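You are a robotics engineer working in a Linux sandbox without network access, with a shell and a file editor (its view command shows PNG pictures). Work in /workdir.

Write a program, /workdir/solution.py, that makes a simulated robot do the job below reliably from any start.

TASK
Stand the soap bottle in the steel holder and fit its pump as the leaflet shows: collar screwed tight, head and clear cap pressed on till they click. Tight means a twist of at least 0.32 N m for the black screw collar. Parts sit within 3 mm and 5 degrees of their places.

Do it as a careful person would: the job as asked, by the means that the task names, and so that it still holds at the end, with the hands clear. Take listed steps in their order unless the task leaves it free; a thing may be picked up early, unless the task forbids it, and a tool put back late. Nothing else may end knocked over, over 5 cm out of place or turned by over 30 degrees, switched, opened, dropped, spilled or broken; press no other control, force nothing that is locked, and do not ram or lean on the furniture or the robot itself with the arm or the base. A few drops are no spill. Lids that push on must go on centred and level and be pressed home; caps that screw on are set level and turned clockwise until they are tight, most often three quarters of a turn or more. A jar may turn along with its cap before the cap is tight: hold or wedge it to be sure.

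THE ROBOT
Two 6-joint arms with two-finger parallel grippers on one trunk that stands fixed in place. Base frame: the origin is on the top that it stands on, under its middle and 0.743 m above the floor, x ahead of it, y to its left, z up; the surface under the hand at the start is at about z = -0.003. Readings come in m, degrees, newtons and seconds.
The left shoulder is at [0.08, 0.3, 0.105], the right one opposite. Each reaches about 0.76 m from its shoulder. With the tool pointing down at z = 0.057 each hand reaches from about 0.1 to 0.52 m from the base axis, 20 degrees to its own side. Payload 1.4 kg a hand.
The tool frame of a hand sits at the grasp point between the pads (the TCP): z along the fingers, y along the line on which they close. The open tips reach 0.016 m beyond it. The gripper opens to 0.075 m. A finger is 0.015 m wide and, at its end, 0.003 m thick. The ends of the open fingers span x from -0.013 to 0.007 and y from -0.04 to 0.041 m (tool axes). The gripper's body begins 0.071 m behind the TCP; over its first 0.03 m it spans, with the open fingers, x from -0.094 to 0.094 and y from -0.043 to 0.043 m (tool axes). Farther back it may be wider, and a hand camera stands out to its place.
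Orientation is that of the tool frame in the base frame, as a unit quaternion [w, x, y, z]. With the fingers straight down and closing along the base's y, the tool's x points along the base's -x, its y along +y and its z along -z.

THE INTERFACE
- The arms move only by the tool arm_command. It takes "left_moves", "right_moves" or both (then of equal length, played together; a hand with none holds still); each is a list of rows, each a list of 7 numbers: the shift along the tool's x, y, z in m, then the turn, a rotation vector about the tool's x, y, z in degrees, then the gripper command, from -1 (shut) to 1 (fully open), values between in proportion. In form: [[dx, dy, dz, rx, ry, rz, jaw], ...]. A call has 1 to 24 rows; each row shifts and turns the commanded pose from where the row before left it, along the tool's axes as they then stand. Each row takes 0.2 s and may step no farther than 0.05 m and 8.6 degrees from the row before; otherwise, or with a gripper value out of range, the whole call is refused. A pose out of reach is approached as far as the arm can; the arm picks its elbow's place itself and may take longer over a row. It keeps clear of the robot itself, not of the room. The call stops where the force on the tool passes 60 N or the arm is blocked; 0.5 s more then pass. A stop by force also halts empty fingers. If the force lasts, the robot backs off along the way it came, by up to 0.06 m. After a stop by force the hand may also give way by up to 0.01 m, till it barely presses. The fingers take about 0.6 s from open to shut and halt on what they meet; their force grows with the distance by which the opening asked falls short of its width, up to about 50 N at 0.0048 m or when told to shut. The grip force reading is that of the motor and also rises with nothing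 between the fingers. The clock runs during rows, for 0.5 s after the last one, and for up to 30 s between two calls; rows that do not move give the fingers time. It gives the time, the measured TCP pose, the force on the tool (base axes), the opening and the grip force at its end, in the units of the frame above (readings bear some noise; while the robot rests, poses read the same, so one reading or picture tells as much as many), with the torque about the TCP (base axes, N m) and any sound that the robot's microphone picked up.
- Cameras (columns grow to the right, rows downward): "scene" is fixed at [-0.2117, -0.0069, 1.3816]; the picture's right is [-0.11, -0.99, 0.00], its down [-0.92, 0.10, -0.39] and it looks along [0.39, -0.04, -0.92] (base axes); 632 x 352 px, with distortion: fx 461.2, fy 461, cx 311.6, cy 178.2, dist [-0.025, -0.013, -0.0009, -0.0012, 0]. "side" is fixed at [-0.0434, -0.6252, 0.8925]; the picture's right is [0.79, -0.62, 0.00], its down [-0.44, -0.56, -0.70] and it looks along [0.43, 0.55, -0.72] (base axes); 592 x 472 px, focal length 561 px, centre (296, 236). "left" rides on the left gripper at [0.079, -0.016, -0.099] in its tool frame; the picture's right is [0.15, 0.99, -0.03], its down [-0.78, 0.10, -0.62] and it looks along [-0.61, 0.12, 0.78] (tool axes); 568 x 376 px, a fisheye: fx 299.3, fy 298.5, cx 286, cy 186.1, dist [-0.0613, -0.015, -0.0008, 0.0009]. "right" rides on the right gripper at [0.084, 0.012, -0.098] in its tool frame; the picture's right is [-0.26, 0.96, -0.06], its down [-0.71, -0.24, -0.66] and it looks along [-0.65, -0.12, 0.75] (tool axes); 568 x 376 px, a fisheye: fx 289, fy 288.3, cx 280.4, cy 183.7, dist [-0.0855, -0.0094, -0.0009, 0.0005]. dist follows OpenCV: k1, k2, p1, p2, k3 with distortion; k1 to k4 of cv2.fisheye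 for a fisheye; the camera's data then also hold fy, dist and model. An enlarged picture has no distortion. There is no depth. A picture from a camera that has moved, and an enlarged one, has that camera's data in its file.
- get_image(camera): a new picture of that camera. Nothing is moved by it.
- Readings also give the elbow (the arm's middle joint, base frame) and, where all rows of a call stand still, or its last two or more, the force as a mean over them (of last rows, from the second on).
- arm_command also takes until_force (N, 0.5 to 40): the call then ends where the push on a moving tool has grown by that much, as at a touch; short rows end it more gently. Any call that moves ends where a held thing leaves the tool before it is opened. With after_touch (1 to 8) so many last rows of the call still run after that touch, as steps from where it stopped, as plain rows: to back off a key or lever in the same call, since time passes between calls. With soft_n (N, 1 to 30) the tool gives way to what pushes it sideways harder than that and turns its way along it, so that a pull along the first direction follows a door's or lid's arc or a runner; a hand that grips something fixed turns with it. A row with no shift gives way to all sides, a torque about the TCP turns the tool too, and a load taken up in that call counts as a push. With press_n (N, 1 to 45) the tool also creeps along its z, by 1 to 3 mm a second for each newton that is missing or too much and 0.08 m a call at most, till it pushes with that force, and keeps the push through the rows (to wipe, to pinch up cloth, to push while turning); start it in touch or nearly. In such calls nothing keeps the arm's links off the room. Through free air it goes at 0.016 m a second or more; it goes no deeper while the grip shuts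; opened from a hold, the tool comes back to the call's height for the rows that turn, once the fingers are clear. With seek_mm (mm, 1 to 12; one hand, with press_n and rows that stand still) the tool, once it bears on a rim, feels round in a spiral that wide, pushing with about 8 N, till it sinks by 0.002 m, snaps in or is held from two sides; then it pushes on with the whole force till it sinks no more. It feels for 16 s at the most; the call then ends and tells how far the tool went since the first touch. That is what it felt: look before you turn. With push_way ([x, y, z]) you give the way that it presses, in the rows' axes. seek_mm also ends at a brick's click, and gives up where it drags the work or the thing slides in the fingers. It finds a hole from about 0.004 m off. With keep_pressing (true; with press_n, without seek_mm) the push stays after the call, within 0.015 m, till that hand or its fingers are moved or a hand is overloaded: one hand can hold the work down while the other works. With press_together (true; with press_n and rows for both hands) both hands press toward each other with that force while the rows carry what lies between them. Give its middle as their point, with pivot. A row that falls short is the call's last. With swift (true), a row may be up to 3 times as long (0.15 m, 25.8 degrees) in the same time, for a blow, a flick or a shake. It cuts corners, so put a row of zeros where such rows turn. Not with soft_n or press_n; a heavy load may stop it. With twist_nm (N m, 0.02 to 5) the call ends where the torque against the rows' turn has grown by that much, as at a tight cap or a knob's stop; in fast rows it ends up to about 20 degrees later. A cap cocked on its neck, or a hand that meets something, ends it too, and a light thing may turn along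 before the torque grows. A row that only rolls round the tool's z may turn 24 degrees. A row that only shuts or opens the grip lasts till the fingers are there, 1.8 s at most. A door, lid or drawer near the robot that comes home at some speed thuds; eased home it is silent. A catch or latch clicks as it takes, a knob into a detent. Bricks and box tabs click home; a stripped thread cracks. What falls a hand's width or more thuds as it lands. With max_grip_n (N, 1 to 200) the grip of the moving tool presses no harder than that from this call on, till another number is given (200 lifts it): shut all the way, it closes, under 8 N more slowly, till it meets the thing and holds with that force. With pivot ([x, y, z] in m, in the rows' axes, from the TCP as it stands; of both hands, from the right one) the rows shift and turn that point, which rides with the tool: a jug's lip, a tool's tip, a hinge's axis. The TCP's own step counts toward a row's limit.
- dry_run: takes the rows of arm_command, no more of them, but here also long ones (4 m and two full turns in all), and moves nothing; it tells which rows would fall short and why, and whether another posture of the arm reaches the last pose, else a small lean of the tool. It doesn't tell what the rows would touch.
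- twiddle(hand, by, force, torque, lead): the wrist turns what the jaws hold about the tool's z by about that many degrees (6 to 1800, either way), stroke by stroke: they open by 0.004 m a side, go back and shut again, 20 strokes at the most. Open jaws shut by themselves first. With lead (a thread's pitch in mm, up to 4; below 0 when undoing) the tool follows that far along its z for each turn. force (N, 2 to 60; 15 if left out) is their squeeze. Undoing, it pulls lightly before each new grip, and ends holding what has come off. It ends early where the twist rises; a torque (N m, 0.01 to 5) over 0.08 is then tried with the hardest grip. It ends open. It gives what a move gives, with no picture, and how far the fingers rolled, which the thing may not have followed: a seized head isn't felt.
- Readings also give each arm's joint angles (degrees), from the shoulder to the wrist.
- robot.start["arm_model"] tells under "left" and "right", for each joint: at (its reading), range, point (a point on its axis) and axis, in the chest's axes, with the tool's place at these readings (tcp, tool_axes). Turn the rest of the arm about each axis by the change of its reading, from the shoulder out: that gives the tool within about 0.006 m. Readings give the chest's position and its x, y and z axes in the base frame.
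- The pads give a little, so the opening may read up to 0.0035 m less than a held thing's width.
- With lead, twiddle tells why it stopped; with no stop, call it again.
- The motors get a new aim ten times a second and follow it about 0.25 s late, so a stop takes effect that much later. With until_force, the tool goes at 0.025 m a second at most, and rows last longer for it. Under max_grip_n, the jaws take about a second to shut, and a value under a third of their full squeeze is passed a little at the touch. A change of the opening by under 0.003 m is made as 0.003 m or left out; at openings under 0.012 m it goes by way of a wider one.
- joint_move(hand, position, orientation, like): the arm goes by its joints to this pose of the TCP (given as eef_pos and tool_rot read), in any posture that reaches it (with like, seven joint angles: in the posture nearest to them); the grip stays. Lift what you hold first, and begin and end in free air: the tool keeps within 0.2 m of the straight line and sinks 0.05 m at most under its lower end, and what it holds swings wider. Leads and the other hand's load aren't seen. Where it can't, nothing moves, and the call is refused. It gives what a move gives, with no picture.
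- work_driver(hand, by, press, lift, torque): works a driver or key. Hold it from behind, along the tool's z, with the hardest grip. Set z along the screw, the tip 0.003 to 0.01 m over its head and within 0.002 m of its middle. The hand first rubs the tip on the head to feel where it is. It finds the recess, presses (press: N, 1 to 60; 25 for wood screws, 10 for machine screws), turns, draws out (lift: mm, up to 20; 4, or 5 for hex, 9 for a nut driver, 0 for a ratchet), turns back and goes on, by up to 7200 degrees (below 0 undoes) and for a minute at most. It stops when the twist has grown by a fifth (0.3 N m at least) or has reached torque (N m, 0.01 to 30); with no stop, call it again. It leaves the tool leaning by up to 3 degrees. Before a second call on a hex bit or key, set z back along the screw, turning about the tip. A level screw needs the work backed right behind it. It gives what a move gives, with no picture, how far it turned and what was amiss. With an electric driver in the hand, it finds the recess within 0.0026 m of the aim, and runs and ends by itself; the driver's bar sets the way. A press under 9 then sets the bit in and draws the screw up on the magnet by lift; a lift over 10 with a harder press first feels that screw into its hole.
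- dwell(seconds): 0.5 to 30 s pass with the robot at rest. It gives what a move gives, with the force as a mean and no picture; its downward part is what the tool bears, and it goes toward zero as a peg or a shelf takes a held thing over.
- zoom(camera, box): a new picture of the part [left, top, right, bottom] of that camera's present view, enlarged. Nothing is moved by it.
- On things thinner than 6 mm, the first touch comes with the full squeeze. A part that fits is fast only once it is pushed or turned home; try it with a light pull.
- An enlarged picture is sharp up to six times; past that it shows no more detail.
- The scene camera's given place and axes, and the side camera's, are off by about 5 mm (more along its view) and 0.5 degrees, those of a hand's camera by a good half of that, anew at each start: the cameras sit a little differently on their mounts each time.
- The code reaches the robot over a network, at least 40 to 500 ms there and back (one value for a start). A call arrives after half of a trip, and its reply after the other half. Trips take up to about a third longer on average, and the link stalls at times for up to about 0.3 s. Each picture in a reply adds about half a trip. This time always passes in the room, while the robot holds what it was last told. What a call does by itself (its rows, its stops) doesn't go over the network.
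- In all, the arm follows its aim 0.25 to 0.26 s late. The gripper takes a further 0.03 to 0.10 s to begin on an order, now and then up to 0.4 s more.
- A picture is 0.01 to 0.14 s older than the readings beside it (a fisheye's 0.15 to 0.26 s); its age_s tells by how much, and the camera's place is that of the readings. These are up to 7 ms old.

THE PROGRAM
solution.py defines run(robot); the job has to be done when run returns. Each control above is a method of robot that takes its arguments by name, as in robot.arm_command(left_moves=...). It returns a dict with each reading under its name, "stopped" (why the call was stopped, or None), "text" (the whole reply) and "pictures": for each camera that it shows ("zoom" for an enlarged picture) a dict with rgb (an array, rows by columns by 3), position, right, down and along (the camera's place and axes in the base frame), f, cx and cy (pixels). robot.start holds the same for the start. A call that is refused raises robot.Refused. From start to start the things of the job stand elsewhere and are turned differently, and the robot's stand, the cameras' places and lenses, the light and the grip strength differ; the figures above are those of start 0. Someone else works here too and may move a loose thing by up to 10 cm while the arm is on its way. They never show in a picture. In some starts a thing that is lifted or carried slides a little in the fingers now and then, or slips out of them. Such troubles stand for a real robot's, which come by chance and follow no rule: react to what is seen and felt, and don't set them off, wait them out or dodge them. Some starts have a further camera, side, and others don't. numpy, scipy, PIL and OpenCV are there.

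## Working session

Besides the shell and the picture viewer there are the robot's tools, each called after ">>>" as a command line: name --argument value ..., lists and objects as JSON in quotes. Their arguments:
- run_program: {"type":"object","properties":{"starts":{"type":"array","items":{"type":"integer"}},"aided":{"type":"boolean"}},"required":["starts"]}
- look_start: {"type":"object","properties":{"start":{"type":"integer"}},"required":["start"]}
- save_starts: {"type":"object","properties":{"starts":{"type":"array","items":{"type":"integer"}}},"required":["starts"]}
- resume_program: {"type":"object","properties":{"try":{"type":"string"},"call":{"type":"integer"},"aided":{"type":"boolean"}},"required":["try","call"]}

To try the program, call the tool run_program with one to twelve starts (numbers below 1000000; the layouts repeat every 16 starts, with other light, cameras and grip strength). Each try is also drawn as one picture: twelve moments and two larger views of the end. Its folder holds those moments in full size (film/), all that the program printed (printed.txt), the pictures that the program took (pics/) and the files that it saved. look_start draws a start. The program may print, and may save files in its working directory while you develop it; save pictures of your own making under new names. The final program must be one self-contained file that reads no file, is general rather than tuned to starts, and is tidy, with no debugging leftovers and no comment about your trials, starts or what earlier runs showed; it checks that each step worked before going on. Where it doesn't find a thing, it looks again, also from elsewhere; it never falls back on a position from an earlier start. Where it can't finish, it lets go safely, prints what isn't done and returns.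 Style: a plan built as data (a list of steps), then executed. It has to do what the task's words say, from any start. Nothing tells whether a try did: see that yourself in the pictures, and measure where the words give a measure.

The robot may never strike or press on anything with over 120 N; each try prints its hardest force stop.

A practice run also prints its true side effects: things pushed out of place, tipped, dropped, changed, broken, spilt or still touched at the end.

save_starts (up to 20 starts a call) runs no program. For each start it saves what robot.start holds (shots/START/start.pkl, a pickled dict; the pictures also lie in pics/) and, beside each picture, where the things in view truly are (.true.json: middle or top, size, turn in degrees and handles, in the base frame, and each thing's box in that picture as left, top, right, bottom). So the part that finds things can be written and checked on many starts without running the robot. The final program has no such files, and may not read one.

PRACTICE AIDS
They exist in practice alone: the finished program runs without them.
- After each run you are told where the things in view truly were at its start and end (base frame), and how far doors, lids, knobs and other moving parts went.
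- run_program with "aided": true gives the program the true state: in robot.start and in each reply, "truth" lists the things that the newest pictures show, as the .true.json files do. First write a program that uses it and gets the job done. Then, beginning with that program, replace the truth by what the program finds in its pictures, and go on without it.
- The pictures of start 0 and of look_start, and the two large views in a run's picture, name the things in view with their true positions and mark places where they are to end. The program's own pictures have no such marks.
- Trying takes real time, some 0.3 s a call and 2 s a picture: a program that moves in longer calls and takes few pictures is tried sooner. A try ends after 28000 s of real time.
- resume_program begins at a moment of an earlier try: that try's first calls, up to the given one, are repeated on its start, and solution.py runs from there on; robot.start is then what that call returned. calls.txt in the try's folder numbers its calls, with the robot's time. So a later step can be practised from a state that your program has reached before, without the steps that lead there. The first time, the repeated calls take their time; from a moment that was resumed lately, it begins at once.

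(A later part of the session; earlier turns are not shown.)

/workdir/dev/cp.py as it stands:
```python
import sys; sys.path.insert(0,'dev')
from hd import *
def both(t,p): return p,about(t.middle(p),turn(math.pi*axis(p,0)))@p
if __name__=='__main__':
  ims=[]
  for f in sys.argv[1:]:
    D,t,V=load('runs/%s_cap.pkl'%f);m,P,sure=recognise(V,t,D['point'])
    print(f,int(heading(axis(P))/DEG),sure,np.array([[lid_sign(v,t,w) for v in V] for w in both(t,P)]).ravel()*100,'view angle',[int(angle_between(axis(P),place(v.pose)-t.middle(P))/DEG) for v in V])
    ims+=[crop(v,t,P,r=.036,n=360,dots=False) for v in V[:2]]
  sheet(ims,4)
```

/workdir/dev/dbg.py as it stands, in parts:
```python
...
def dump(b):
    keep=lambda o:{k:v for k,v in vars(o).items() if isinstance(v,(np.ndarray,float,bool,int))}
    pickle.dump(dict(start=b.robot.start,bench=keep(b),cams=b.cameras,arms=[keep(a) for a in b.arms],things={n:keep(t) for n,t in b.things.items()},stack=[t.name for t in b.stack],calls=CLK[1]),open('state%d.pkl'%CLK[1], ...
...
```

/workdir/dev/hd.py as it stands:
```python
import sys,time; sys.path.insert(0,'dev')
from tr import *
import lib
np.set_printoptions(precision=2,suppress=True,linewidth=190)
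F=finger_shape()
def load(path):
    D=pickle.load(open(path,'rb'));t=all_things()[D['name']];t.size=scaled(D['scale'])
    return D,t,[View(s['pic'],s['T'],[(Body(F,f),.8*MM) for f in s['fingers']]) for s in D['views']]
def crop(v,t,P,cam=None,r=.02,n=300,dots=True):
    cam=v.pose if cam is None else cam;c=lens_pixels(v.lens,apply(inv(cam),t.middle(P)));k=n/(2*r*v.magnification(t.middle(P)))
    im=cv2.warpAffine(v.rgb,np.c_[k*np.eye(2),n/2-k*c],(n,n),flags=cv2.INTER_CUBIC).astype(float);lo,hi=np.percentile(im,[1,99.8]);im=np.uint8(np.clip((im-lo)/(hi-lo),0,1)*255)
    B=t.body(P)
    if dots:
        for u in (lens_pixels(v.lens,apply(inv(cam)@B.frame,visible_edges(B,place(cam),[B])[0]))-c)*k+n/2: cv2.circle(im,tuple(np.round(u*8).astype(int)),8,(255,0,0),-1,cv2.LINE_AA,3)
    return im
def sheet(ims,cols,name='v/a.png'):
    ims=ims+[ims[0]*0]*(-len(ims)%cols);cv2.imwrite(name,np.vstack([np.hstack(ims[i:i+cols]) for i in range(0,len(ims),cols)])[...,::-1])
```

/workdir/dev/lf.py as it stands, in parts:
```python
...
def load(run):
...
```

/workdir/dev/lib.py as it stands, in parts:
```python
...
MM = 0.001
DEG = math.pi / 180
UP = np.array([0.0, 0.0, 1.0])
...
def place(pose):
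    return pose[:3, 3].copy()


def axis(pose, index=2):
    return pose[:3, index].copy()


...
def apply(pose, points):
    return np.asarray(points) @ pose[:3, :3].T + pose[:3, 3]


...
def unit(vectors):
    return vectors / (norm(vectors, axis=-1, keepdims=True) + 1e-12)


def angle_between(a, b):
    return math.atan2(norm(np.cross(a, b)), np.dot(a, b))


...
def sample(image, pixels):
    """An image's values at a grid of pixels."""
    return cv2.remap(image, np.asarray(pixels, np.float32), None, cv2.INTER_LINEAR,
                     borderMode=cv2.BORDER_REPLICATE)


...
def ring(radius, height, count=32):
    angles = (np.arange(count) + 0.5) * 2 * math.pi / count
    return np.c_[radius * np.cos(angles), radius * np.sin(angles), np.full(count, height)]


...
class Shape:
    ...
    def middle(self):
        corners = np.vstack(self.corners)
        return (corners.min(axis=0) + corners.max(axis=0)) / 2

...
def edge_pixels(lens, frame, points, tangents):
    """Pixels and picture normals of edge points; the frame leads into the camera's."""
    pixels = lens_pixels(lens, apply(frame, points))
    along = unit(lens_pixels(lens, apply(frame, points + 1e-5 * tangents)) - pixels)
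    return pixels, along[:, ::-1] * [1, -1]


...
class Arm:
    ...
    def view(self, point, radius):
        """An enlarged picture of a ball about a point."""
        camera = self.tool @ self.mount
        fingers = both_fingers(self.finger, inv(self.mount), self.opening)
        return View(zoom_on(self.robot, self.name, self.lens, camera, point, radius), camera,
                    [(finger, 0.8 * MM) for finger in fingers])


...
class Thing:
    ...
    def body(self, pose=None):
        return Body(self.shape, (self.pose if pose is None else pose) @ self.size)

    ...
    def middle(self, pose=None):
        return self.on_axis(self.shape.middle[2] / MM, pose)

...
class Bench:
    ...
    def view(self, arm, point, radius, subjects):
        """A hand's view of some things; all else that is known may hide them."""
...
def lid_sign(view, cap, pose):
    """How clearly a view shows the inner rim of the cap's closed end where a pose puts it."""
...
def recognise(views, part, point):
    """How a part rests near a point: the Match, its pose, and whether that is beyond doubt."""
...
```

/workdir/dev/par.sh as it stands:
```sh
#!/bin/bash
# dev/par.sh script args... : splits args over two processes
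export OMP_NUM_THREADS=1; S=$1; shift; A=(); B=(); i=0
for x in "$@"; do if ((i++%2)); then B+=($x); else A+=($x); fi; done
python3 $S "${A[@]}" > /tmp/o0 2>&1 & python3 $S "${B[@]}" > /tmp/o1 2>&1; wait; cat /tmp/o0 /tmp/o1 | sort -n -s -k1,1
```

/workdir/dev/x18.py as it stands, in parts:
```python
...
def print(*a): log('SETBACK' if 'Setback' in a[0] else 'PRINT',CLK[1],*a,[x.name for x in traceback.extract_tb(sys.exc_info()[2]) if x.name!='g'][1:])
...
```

```bash
cd /workdir && cat > dev/cp2.py <<'E'
import sys,os; sys.path.insert(0,'dev')
from cp import *
os.makedirs('data/cap',exist_ok=True)
for f in sys.argv[1:]:
    D,t,V=load(f);m,P,sure=recognise(V,t,D['point'])
    pickle.dump((f,m.scores,P,sure),open('data/cap/'+f[5:].replace('/','_'),'wb'))
E
time dev/par.sh dev/cp2.py runs/05[1-7]*/rec*_cap.pkl; ls data/cap | wc -l
```

```text
120
real	1m10.718s
user	2m19.274s
sys	0m0.249s
```

```bash
cd /workdir && cat > dev/cp3.py <<'E'
import sys,os,glob; sys.path.insert(0,'dev')
from cp import *
H=np.arange(41,56.1,.25)
def prof(view,cap,pose,r):
    frame=cap.body(pose).frame;eye=apply(inv(frame),place(view.pose));out=[]
    for h in H:
        rim=ring(r,h,96)*MM;rim=rim[rim[:,:2]@unit(eye[:2])*np.sign(.048-eye[2])>8*MM]
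        px,n=edge_pixels(view.lens,inv(view.pose)@frame,rim,np.cross(UP,rim));o,i=sample(view.smooth,[px+2*n,px-2*n]);out.append(np.median(o-i,axis=0))
    return np.array(out)
if __name__=='__main__':
    R=[]
    for g in sorted(glob.glob('data/cap/*')):
        f,sc,P,sure=pickle.load(open(g,'rb'))
        if sc.mean()<.38: continue
        D,t,V=load(f);W=both(t,P)
        R.append((f[5:-8],sc.mean(),sure,[sum(lid_sign(v,t,w) for v in V) for w in W],np.array([[[prof(v,t,w,r) for r in(16.35,18.5)] for v in V] for w in W]),[angle_between(axis(P),place(v.pose)-t.middle(P))/DEG for v in V]))
    pickle.dump(R,open('data/capprof.pkl','wb'))
E
python3 dev/cp3.py; cat > dev/cp4.py <<'E'
import pickle,numpy as np
np.set_printoptions(precision=0,suppress=True,linewidth=220)
R=pickle.load(open('data/capprof.pkl','rb'));H=np.arange(41,56.1,.25);out=[]
for f,sc,sure,old,Pr,ang in R:
    I,O=Pr[:,:,0],Pr[:,:,1]
    S=np.max([np.sqrt(np.maximum((I[:,:,8:42]*O[:,:,8+k:42+k]).sum(-1),0)).max(-1) for k in (9,11)],0)
    n=np.linalg.norm;M=np.max([np.minimum(n(I[:,:,8:42],axis=-1),n(O[:,:,8+k:42+k],axis=-1)).max(-1) for k in (9,11)],0)
    out.append((M[0].sum()/M[1].sum(),f,sc,sure,np.array(old)*100,S.ravel()*100,M.ravel()*100,np.array(ang)))
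out.sort(key=lambda o:o[0])
for o in out[:16]: print('%.2f %s %.2f'%o[:3],*o[3:])
print(len(out),np.percentile([o[0] for o in out],[25,50,75]))
E
python3 dev/cp4.py
```

```text
0.21 057_start84/rec960 0.42 False [12. 11.] [ 4.  2.  5. 13.] [ 2.  1.  3. 12.] [ 83. 129.]
0.25 057_start91/rec1075 0.48 True [53.  3.] [ 3.  3. 16.  3.] [ 2.  1. 11.  2.] [84. 49.]
0.27 057_start86/rec100 0.52 True [38. 11.] [ 6.  4. 13. 14.] [ 5.  2. 12. 13.] [76. 49.]
0.55 057_start84/rec1305 0.43 True [19.  5.] [ 3.  2.  9. 10.  3.  6.] [1. 2. 6. 6. 3. 7.] [ 70. 107.  78.]
0.87 057_start85/rec102 0.44 True [10.  2.] [6. 4. 3. 6.] [5. 3. 3. 6.] [52. 74.]
0.88 057_start93/rec1010 0.58 True [24. 11.] [19. 16. 27. 25.] [16. 13. 24.  9.] [45. 51.]
0.92 057_start84/rec1179 0.53 True [40.  3.] [12.  6. 19.  4.] [ 9.  5. 14.  2.] [87. 47.]
1.02 057_start84/rec995 0.39 True [19.  3.] [4. 3. 4. 1.] [3. 1. 2. 1.] [84. 47.]
1.16 051_start60/rec745 0.53 False [8. 6.] [5. 6. 3. 5.] [4. 4. 3. 4.] [111.  55.]
1.19 057_start93/rec902 0.46 False [7. 6.] [1. 8. 5. 6.] [2. 7. 5. 3.] [126.  81.]
1.43 057_start84/rec1084 0.40 False [6. 6.] [12.  8. 11.  2.] [10.  7. 10.  1.] [91. 47.]
1.47 051_start60/rec122 0.55 False [8. 4.] [4. 6. 3. 3.] [3. 4. 2. 3.] [110.  60.]
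1.57 057_start93/rec914 0.47 False [10.  9.] [6. 8. 9. 7. 2. 2.] [3. 7. 6. 7. 2. 1.] [99. 73. 48.]
1.60 051_start53/rec92 0.58 True [11.  3.] [6. 5. 3. 2.] [4. 4. 3. 2.] [49. 75.]
1.71 051_start60/rec129 0.53 False [13.  7.] [4. 8. 5. 3. 4. 4.] [4. 5. 5. 2. 3. 3.] [110.  60. 133.]
1.80 057_start84/rec1478 0.52 True [15.  2.] [ 9.  8. 11.  4.] [14.  7. 10.  1.] [92. 48.]
85 [2. 4. 8.]
```

```bash
cd /workdir && wc -l src/*.py && cat build.sh
```

```text
    21 src/00_head.py
   105 src/10_geom.py
   166 src/30_view.py
   250 src/40_shape.py
   109 src/50_fit.py
   254 src/55_arm.py
   159 src/60_things.py
   206 src/70_bench.py
   127 src/75_survey.py
    94 src/80_calib.py
   179 src/82_inspect.py
   245 src/85_grasp.py
   274 src/88_fitting.py
    57 src/95_plan.py
  2246 total
#!/bin/sh
# concatenates src/*.py (and any experiment files given) into solution.py
cd /workdir; python3 - "$@" <<'PY'
import sys,glob
parts=[open(f).read().strip('\n') for f in sorted(glob.glob('src/*.py'))]
open('dev/lib.py','w').write('\n\n\n'.join(parts)+'\n')
open('solution.py','w').write('\n\n\n'.join(parts+[open(f).read().strip('\n') for f in sys.argv[1:]])+'\n')
PY
python3 -m py_compile solution.py
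```

```bash
cd /workdir && cat src/00_head.py src/10_geom.py src/55_arm.py src/60_things.py
```

```text
"""Stands the soap bottle in the steel holder and fits pump, collar, head and clear cap."""
import contextlib
import functools
import heapq
import itertools
import math
from collections import namedtuple

import cv2
import numpy as np
from numpy.linalg import inv, norm
from scipy.spatial import ConvexHull
from scipy.spatial.transform import Rotation

MM = 0.001
DEG = math.pi / 180
UP = np.array([0.0, 0.0, 1.0])


class Setback(Exception):
    """A step did not work; it may be tried again."""
# ---------------------------------------------------------------- poses (4 x 4 matrices)

def turn(vector):
    """The pose that turns by a rotation vector."""
    result = np.eye(4)
    result[:3, :3] = cv2.Rodrigues(np.array(vector, float))[0]
    return result


def shift(x=0.0, y=0.0, z=0.0):
    result = np.eye(4)
    result[:3, 3] = x, y, z
    return result


def turn_x(angle):
    return turn([angle, 0, 0])


def turn_y(angle):
    return turn([0, angle, 0])


def turn_z(angle):
    return turn([0, 0, angle])


def scaled(factor):
    return np.diag([factor, factor, factor, 1.0])


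def place(pose):
    return pose[:3, 3].copy()


def axis(pose, index=2):
    return pose[:3, index].copy()


def at(point, pose):
    """The orientation of a pose, put at a point."""
    result = pose.copy()
    result[:3, 3] = point
    return result


def apply(pose, points):
    return np.asarray(points) @ pose[:3, :3].T + pose[:3, 3]


def from_steps(steps):
    """The pose for three shifts and a rotation vector."""
    return at(steps[:3], turn(steps[3:6]))


def to_steps(pose):
    return np.r_[pose[:3, 3], Rotation.from_matrix(pose[:3, :3]).as_rotvec()]


def doubts(distance, angle):
    """Spreads for the six steps of a pose, from mm and degrees."""
    return [distance * MM] * 3 + [angle * DEG] * 3


def about(point, rotation):
    """A rotation carried out about a point."""
    return shift(*point) @ rotation @ shift(*-np.asarray(point))


def unit(vectors):
    return vectors / (norm(vectors, axis=-1, keepdims=True) + 1e-12)


def angle_between(a, b):
    return math.atan2(norm(np.cross(a, b)), np.dot(a, b))


def align(a, b):
    """The smallest rotation that takes direction a to direction b."""
    normal = np.cross(a, b)
    if norm(normal) < 1e-9:
        normal = np.cross(a, np.roll(a, 1) + [0.1, 0.2, 0.4])
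    return turn(unit(normal) * angle_between(a, b))


def heading(vector):
    return math.atan2(vector[1], vector[0])


def wrap(angle, period=2 * math.pi):
    return (angle + period / 2) % period - period / 2


def straight(start, end, step, step_angle=6 * DEG):
    """Poses along the straight way from start (left out) to end."""
    rotation = to_steps(inv(start) @ end)[3:]
    way = place(end) - place(start)
    count = int(max(norm(way) / step, norm(rotation) / step_angle)) + 1
    return [at(place(start) + way * part, start @ turn(rotation * part))
            for part in np.arange(1, count + 1) / count]


def hand_pose(point, facing, lean=0.0, roll=0.0):
    """A tool pose: fingers down, then leant so that they point toward the heading `facing`."""
    return at(point, turn_z(facing) @ turn_y(math.pi - lean) @ turn_z(roll))
# ---------------------------------------------------------------- arms

class Chain:
    """Kinematics of one arm. Joints: base, shoulder, elbow, wrist pitch, wrist swing, roll."""

    SHOULDER, UPPER, FORE, FORE_RISE, WRIST = 0.02, 0.264, 0.245, 0.06, 0.074
    TOOL = shift(0.1663, 0, -0.044) @ turn_y(90 * DEG)
    LOW = np.array([-145, -55, -68, -87, -87, -117]) * DEG
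    HIGH = np.array([145, 118, 85, 87, 87, 117]) * DEG
    RAISED = np.array([0, -32, -4, 83, 0, 0]) * DEG

    def __init__(self, start, name):
        points = np.array(start["arm_model"][name]["point"]) + start["chest position"]
        self.base = np.r_[points[0, :2], points[1, 2]]

    def frames(self, q):
        """The poses of shoulder, elbow, wrist, hand and tool."""
        shoulder = at(self.base, turn_z(q[0])) @ at([self.SHOULDER, 0, 0], turn_y(q[1]))
        elbow = shoulder @ at([0, 0, self.UPPER], turn_y(q[2]))
        wrist = elbow @ at([self.FORE, 0, self.FORE_RISE], turn_y(q[3]))
        hand = wrist @ at([self.WRIST, 0, 0], turn_z(q[4]))
        return shoulder, elbow, wrist, hand, hand @ turn_x(q[5]) @ self.TOOL

    def tool(self, q):
        return self.frames(q)[-1]

    def joints(self, tool):
        """The joint angles for a tool pose, limits aside, or None if it is too far."""
        hand = tool @ inv(self.TOOL)
        reach = place(hand) - self.base
        base = heading(reach)
        local = turn_z(-base) @ hand
        swing = math.asin(np.clip(local[1, 0], -1, 1))
        pitch = wrap(math.atan2(-local[2, 0], local[0, 0]) - 1) + 1
        rolled = turn_z(-swing) @ turn_y(-pitch) @ local
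        x = math.hypot(*reach[:2]) - self.SHOULDER - self.WRIST * math.cos(pitch)
        z = reach[2] + self.WRIST * math.sin(pitch)
        fore = math.hypot(self.FORE, self.FORE_RISE)
        cosine = (x * x + z * z - self.UPPER ** 2 - fore ** 2) / (2 * self.UPPER * fore)
        if abs(cosine) > 1:
            return None
        bend = math.acos(cosine)
        shoulder = math.atan2(x, z) - math.atan2(fore * math.sin(bend), self.UPPER + fore * cosine)
        elbow = bend - math.atan2(self.FORE, self.FORE_RISE)
        return np.array([base, shoulder, elbow, pitch - shoulder - elbow, swing,
                         math.atan2(rolled[2, 1], rolled[1, 1])])


class Arm:
    """One arm, moved by true tool poses: the joints' offsets and friction are allowed for."""

    SLACK = np.array([0.3, 0.6, 0.45, 0.47, 0.5, 0.5]) * DEG  # how far a joint trails its aim
    STIFFNESS = np.array([80, 80, 80, 10, 10, 10])  # N m for each radian that it trails
    STRAIN = 23 * DEG  # how far a joint may trail before the arm counts as blocked
    WIDEST = 0.075
    ROWS = 24

    def __init__(self, robot, name):
        self.robot, self.name = robot, name
        self.chain = Chain(robot.start, name)
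        self.parked = Chain.RAISED + [math.copysign(40 * DEG, self.chain.base[1]), 0, 0, 0, 0, 0]
        self.offset = np.zeros(6)  # true joint angles less their readings
        self.drift = np.eye(4)  # what the offsets leave over, about the present posture
        self.mishaps = []  # postures in which the present step went wrong
        self.width = self.WIDEST
        self.load = None  # the thing in the fingers
        self.hold = None  # its pose in the tool's frame
        self.source = None  # and the pose that it was taken from
        self.note(robot.start)
        self.aim = self.q.copy()
        self.lens = robot.start["pictures"][name]
        self.mount = inv(self.chain.tool(self.q)) @ camera_pose(self.lens)
        self.links, self.hand, self.finger = link_shapes(), hand_shape(self.mount), finger_shape()

    def note(self, reply):
        """Takes over the readings of a reply."""
        read = shift(*reply[self.name + "_eef_pos"])
        read[:3, :3] = Rotation.from_quat(np.roll(reply[self.name + "_tool_rot"], -1)).as_matrix()
        self.q = self.chain.joints(read)
        self.opening = reply[self.name + "_opening"]
        self.force = np.array(reply[self.name + "_wrist_force"])
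        self.torque = np.array(reply[self.name + "_ft_torque"])
        self.clicked = "snap" in (reply.get("heard") or "")
        if self.clicked and self.load:
            self.load.clicked = self.load.stuck = True

    @property
    def tool(self):
        return self.tool_at(self.q)

    def tool_at(self, q):
        return self.drift @ self.chain.tool(q + self.offset)

    def bodies(self, q, opening):
        """Upper arm, forearm, wrist, hand and the two fingers."""
        frames = [self.drift @ frame for frame in self.chain.frames(q + self.offset)]
        return [*map(Body, self.links, frames), Body(self.hand, frames[-1]),
                *both_fingers(self.finger, frames[-1], opening)]

    def bearing(self, point):
        return heading(point - self.chain.base)

    def joints(self, tool, margin=1.0 * DEG):
        """The joint readings at a true tool pose, or None if it is out of reach."""
        q = self.chain.joints(inv(self.drift) @ tool)
        if q is None:
            return None
        q -= self.offset
        return q if np.all((q > Chain.LOW + margin) & (q < Chain.HIGH - margin)) else None

    def needed(self, tool):
        q = self.joints(tool, 0.0)
        if q is None:
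            raise Setback(f"the {self.name} hand can't reach that far")
        return q

    def distrust(self, q):
        """How much has gone wrong about a posture: 1 for each mishap right there."""
        return sum(max(1 - norm(q - other) / (30 * DEG), 0) for other in self.mishaps)

    @property
    def away(self):
        """Whether the arm is anywhere but parked."""
        return np.abs(self.parked - self.q).max() > 3 * DEG

    @property
    def gripping(self):
        """Whether something keeps the fingers from closing as far as they are told."""
        return self.opening > self.width + 4 * MM

    def rows(self, aims):
        """Joint aims as the argument of a call."""
        jaw = float(np.clip(2 * self.width / self.WIDEST - 1, -1, 1))
        poses = [self.chain.tool(q) for q in (self.aim, *aims)]
        steps = [to_steps(inv(a) @ b) for a, b in zip(poses, poses[1:])]
        return {self.name + "_moves": [[*step[:3].round(6).tolist(), *(step[3:] / DEG).round(4).tolist(), jaw]
                                       for step in steps]}

    def play(self, aims, free=True, **options):
        """Moves through joint aims. `free`: they end with nothing pushing on the hand.

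        A soft load may seem to leave the fingers as it gives; if it is still there, the move goes on.
        """
        aims, alarms = np.clip(aims, Chain.LOW, Chain.HIGH), 0
        while len(aims):
            aims = np.vstack([self.spaced(start, end, 1.38) for start, end in zip([self.aim, *aims], aims)])
            batch = aims[:self.ROWS]
            reply = self.robot.arm_command(**self.rows(batch), **options)
            self.note(reply)
            stop = reply["stopped"] or "out of reach" * ("out of reach" in reply["text"])
            self.aim = self.q.copy() if stop else batch[-1]
            aims = aims[np.argmin(norm(batch - self.q, axis=1)) if stop else self.ROWS:]
            alarms += bool(stop)
            if self.load and not self.gripping:
                raise Setback(f"the {self.load.name} is not in the fingers")
            if stop and ("left the tool" not in stop or alarms > 4):
                raise Setback(f"the {self.name} arm: {stop}")
        if free:
            self.aim = self.q + np.clip(self.aim - self.q, -1.2 * self.SLACK, 1.2 * self.SLACK)

    def follow(self, path, free=True):
        """Moves through joint readings, each joint aimed ahead by its slack."""
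        aims, lead, last = [], self.aim - self.q, self.q
        for q in path:
            lead = np.clip(lead + 3 * (q - last), -0.85 * self.SLACK, 0.85 * self.SLACK)
            aims.append(q + lead)
            last = q
        self.play(aims, free)

    def spaced(self, start, end, pace=1.0):
        """Joint readings from start (left out) to end, a row apart at the given share of full pace."""
        poses = [self.chain.tool(q) for q in np.linspace(start, end, 7)]
        steps = np.array([to_steps(inv(a) @ b) for a, b in zip(poses, poses[1:])])
        rows = max(norm(steps[:, :3], axis=1).max() / 0.034, norm(steps[:, 3:], axis=1).max() / 0.1)
        return np.linspace(start, end, int(6 * rows / pace) + 2)[1:]

    def line(self, tool, step=6 * MM, free=True):
        """Moves straight to a true tool pose, by a step a row."""
        self.follow([self.needed(pose) for pose in straight(self.tool, tool, step, 4 * DEG)], free)

    def above(self, tool, height):
        """The pose that high over a tool pose, leant outward only as far as it must be."""
        goal = shift(z=height) @ tool
        sideways = np.cross(unit((place(goal) - self.chain.base) * [1, 1, 0]), UP)
        leant = (about(place(goal), turn(sideways * lean * DEG)) @ goal for lean in range(0, 40, 2))
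        return next((pose for pose in leant if self.joints(pose) is not None), goal)

    def rise(self, height):
        self.line(self.above(self.tool, height))

    def settle(self, tool, point=(0, 0, 0), within=0.6 * MM, tries=10):
        """Nudges the joints till a point of the tool is where the pose `tool` puts it."""
        goal = self.needed(tool)
        eager = np.full(6, 0.55)
        for _ in range(tries):
            miss = (apply(tool, point) - apply(self.tool, point)) * [1, 1, 0.5]
            if norm(miss) < within and norm(to_steps(inv(self.tool) @ tool)[3:]) < 0.8 * DEG:
                break
            before, error = self.q, goal - self.q
            wanted = np.abs(error) > np.array([0.04, 0.06, 0.06, 0.08, 0.1, 0.25]) * DEG
            self.play([self.q + wanted * (error + np.sign(error) * eager * self.SLACK)])
            stuck = wanted & ((self.q - before) * np.sign(error) < 0.3 * np.abs(error))
            passed = wanted & ((goal - self.q) * np.sign(error) < -0.05 * DEG)
            eager = np.clip(eager + 0.2 * stuck - 0.2 * passed, 0.3, 1.6)

    def give(self, q, point):
        """How far each joint trails its aim for each newton with which a point of the hand bears down."""
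        local = apply(inv(self.tool_at(q)), point)
        drops = [point[2] - apply(self.tool_at(q + nudge), local)[2] for nudge in 1e-5 * np.eye(6)]
        return np.divide(drops, 1e-5 * self.STIFFNESS)

    def strength(self, q, point):
        """The hardest push that may be asked there: neither a joint nor the hand may trail too far."""
        give = self.give(q, point)
        return self.STRAIN / max(np.abs(give).max(), 2.4 * give ** 2 @ self.STIFFNESS)

    def push(self, point, force):
        """Bears down on a point, more and more, up to about a force or till something clicks.

        Where the hand twists under the load, it is steered back.
        """
        start, give, twist = self.tool, self.give(self.q, point), 0.0
        most = min(1.3 * force, self.strength(self.q, point))
        while most > 12 and "fall short" in self.robot.dry_run(**self.rows([self.q + most * give]))["text"]:
            most *= 0.9
        for asked in np.linspace(0, most, int(most / 5) + 2)[1:]:
            twist += 0.7 * to_steps(self.tool @ inv(start))[5]
            q = self.joints(about(point, turn_z(-np.clip(twist, -6 * DEG, 6 * DEG))) @ start, -math.pi)
            try:
                self.play([q + (asked - less) * give for less in (2.5, 0, 0)], free=False)
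            except Setback:
                if self.clicked or asked < 12:
                    break
                return self.push(point, 0.65 * asked)
            if self.clicked or self.force[2] > force + 4:
                break
        return self.clicked

    def relax(self):
        """Takes the force out of the joints where they stand."""
        for _ in range(2):
            self.play(self.spaced(self.aim, self.q, 0.5), free=False)

    def grip(self, width, force=200):
        self.width = min(width, self.WIDEST)
        if abs(self.width - self.opening) > MM:
            self.play([self.aim], max_grip_n=force)

    def view(self, point, radius):
        """An enlarged picture of a ball about a point."""
        camera = self.tool @ self.mount
        fingers = both_fingers(self.finger, inv(self.mount), self.opening)
        return View(zoom_on(self.robot, self.name, self.lens, camera, point, radius), camera,
                    [(finger, 0.8 * MM) for finger in fingers])
# ---------------------------------------------------------------- the things of the job

# How a part is taken: at which heights on its axis, how wide it is there, from which sides while it
# stands and while it lies, with what force at most, and how far it is lifted.
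Grip = namedtuple("Grip", "heights width standing lying force lift")
# How it goes on its base: the heights of its origin at which it is lined up, at which it comes to rest
# and at which it is home; the turns that it may have, the push before it is let go, the hand's most lean.
Seat = namedtuple("Seat", "base stops rest home period push lean")

ALL_ROUND, SQUARE, ENDS, SIDES = range(0, 360, 10), range(0, 360, 90), (0, 180), (90, 270)
GRIPS = {  # grips after the first serve to get a part out of a corner
    "bottle": [Grip((60, 72), 44.2, SQUARE, ENDS, 35, 45)],
    "pump": [Grip((17.5,), 17.3, ALL_ROUND, ENDS, 35, 112)],
    "collar": [Grip((12.5,), 37.4, ALL_ROUND, ENDS, 200, 55), Grip((13,), 26, (), SIDES, 20, 40)],
    "head": [Grip((12.5,), 20.1, (*range(-20, 21, 10), *range(160, 201, 10)), SQUARE, 200, 40)],
    "cap": [Grip((34,), 37.5, ALL_ROUND, ENDS, 6, 55), Grip((25,), 50, (), SIDES, 6, 40)],
}
SEATS = {
    "bottle": Seat("holder", (52, 36), 10.5, 10.5, 90, 4, 80),
    "pump": Seat("bottle", (218, 143), 106, 106, 10, 4, 80),
    "collar": Seat("pump", (55, 6), -5, -13, 10, 3, 45),
    "head": Seat("pump", (60, 43.5), 38.5, 28, 90, 48, 36),
    "cap": Seat("collar", (78, 65, 30), 20, 18.2, 10, 4, 80),
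}


def rests(tilts, step, spins=(0,), period=360):
    """Orientations: spun about the own axis, then tilted, then turned about the vertical by steps."""
    return [turn_z(yaw * DEG) @ turn_y(tilt * DEG) @ turn_z(spin * DEG)
            for tilt in tilts for yaw in np.arange(0, period, step) for spin in spins]


class Thing:
    """A thing on the table: its shape, its colour, the ways it can rest, and where it is."""

    def __init__(self, name, shape, colour, rough_rests, fine_rests, rare_rests=()):
        """The colour is told from the table's, in logarithms. Rare rests show only from nearby."""
        self.name, self.shape, self.colour = name, shape, colour
        self.rough_rests, self.fine_rests, self.rare_rests = rough_rests, fine_rests, list(rare_rests)
        self.grip, self.seat = GRIPS.get(name, [None])[0], SEATS.get(name)
        self.pose, self.size = None, np.eye(4)
        self.not_at = []  # places at which it seemed to be from afar, but isn't
        self.clicked = False
        self.stuck = False  # pushed on so hard that pulling at it would lift the bottle

    def body(self, pose=None):
        return Body(self.shape, (self.pose if pose is None else pose) @ self.size)

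    def on_axis(self, height, pose=None):
        return apply(self.body(pose).frame, [0, 0, height * MM])

    def middle(self, pose=None):
        return self.on_axis(self.shape.middle[2] / MM, pose)

    def heights(self, pose=None):
        """Those of its lowest and highest point."""
        heights = apply(self.body(pose).frame, np.vstack(self.shape.corners))[:, 2]
        return heights.min(), heights.max()

    @property
    def top(self):
        return self.on_axis(np.vstack(self.shape.corners)[:, 2].max() / MM)

    @property
    def width(self):
        """Where it is gripped."""
        return self.grip.width * MM * self.size[0, 0]

    @property
    def tilt(self):
        return angle_between(axis(self.pose), UP)


def all_things():
    """In the order in which they are looked for."""
    blue, white, black = (-0.7, -0.48, -0.18), (0.17, 0.24, 0.37), (-1.15, -1.03, -0.84)
    steel, brown, glass = (-0.11, -0.02, 0.14), (-0.6, -0.92, -1.3), (-0.3, -0.14, 0.03)
    toward_robot = [turn_z(yaw * DEG) for yaw in range(-160, -20, 4)]
    upright, overturned = rests([0], 360), rests([180], 360)
    return {thing.name: thing for thing in (
        Thing("leaflet", leaflet_shape(), white, toward_robot, toward_robot),
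        Thing("holder", holder_shape(), steel, rests([0], 30, period=90), rests([0], 7.5, period=90)),
        Thing("rack", rack_shape(), blue, rests([0], 6), rests([0], 4)),
        Thing("board", board_shape(), blue, rests([0], 6, period=180), rests([0], 4, period=180)),
        Thing("bottle", bottle_shape(), brown, rests([0], 15, period=90) + rests([90], 15),
              rests([0], 10, period=90) + rests([13], 45, range(0, 90, 15)) + rests([90], 7.5)),
        Thing("pump", pump_shape(), white, rests([83], 10), rests([83], 5), upright),
        Thing("collar", collar_shape(), black, upright + rests([90], 72),
              upright + rests([13], 45) + rests([90], 15), overturned),
        Thing("head", head_shape(), white, rests([0], 90) + rests([90], 72, [90]),
              rests([0], 15) + rests([90], 20, (60, 120, 180, 240, 300)) + rests([72], 20),
              rests([180], 15)),
        Thing("cap", cap_shape(), glass, upright + rests([90], 15, period=180),
              upright + rests([90], 7.5, period=180), rests([80], 15)))}


def sweep(view, thing, poses, radius, detail, by_colour=0.4):
    """Slides a thing from each pose over a picture, staying level: a (score, pose) for each."""
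    scale = view.magnification(np.mean([thing.middle(pose) for pose in poses], axis=0))
    shrink = max(1, round(np.ptp(thing.shape.points, axis=0).max() * scale / detail))
    span, found = int(radius * scale / shrink) + 1, []
    for pose in poses:
        body = thing.body(pose)
        scores = edge_scores(view, [body], span, shrink, screened=radius < 0.023)
        if by_colour:
            scores += by_colour * outline_scores(view, body, thing.colour, span, shrink)
        score, moved = summit(scores, shrink)
        middle = apply(body.frame, thing.shape.points.mean(axis=0))
        found.append((score, shift(*view.on_level(view.pixels(middle) + moved, middle[2]) - middle) @ pose))
    return found


def best_first(found):
    return sorted(found, key=lambda entry: -entry[0])


def distinct(found, distance, angle):
    """Those of some (score, pose) that lie so many mm or degrees from all earlier ones."""
    kept = []
    for score, pose in found:
        if all(norm(to_steps(inv(pose) @ other) / doubts(distance, angle)) > 1 for other in kept):
            kept.append(pose)
            yield score, pose


def search(view, thing, spots, radius, possible):
    """Looks for a thing within a radius of spots on the ground: possible (score, pose), best first."""
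    def laid(spots, rests):
        rests = [shift(z=-thing.heights(rest)[0]) @ at(-thing.middle(rest) * [1, 1, 0], rest) for rest in rests]
        return [shift(*spot) @ rest for spot in spots for rest in rests]
    detail, most = {"cap": (40, 16), "leaflet": (28, 16)}.get(thing.name, (28, 8))
    places, found = [], []
    for _, pose in best_first(sweep(view, thing, laid(spots, thing.rough_rests), radius, detail)):
        spot = np.r_[thing.middle(pose)[:2], spots[0][2]]
        if len(places) < most and all(norm(spot - other) > 0.025 for other in places) and possible(pose):
            places.append(spot)
    for spot in places:
        tried = []
        for rough, pose in best_first(sweep(view, thing, laid([spot], thing.fine_rests), 0.02, 50))[:3]:
            fine, pose = refine(view, thing, pose, 1 + min(thing.shape.radius // 0.04, 3))
            tried.append(((rough + fine) / 2, pose))
        found.append(best_first(tried)[0])
    return list(distinct((entry for entry in best_first(found) if possible(entry[1])), 30, 20))


def refine(view, thing, pose, shrink):
    """Lays a thing's shape closely over a picture: its score and pose."""
    middle, flat = thing.middle(pose), thing.shape.radius > 0.075

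    def moved(values):
        return about(middle, from_steps(values)) @ pose

    def arrange(values):
        size = np.diag([*1 + values[6] + values[7:], 1 + values[6], 1])
        return [view.pose], [thing.body(moved(values) @ size)]
    tilt, stretch = (0.3 * DEG, 0.015) if flat else (4 * DEG, 1e-4)
    match = fit([view], arrange, [4 * MM, 4 * MM, 3 * MM, tilt, tilt, 6 * DEG, 0.02, stretch, stretch],
                (2 + 2 * shrink, 2 + 2 * shrink, 2 + shrink, 2 + shrink, 3, 2, 2))
    return match.score, moved(match.values)
```

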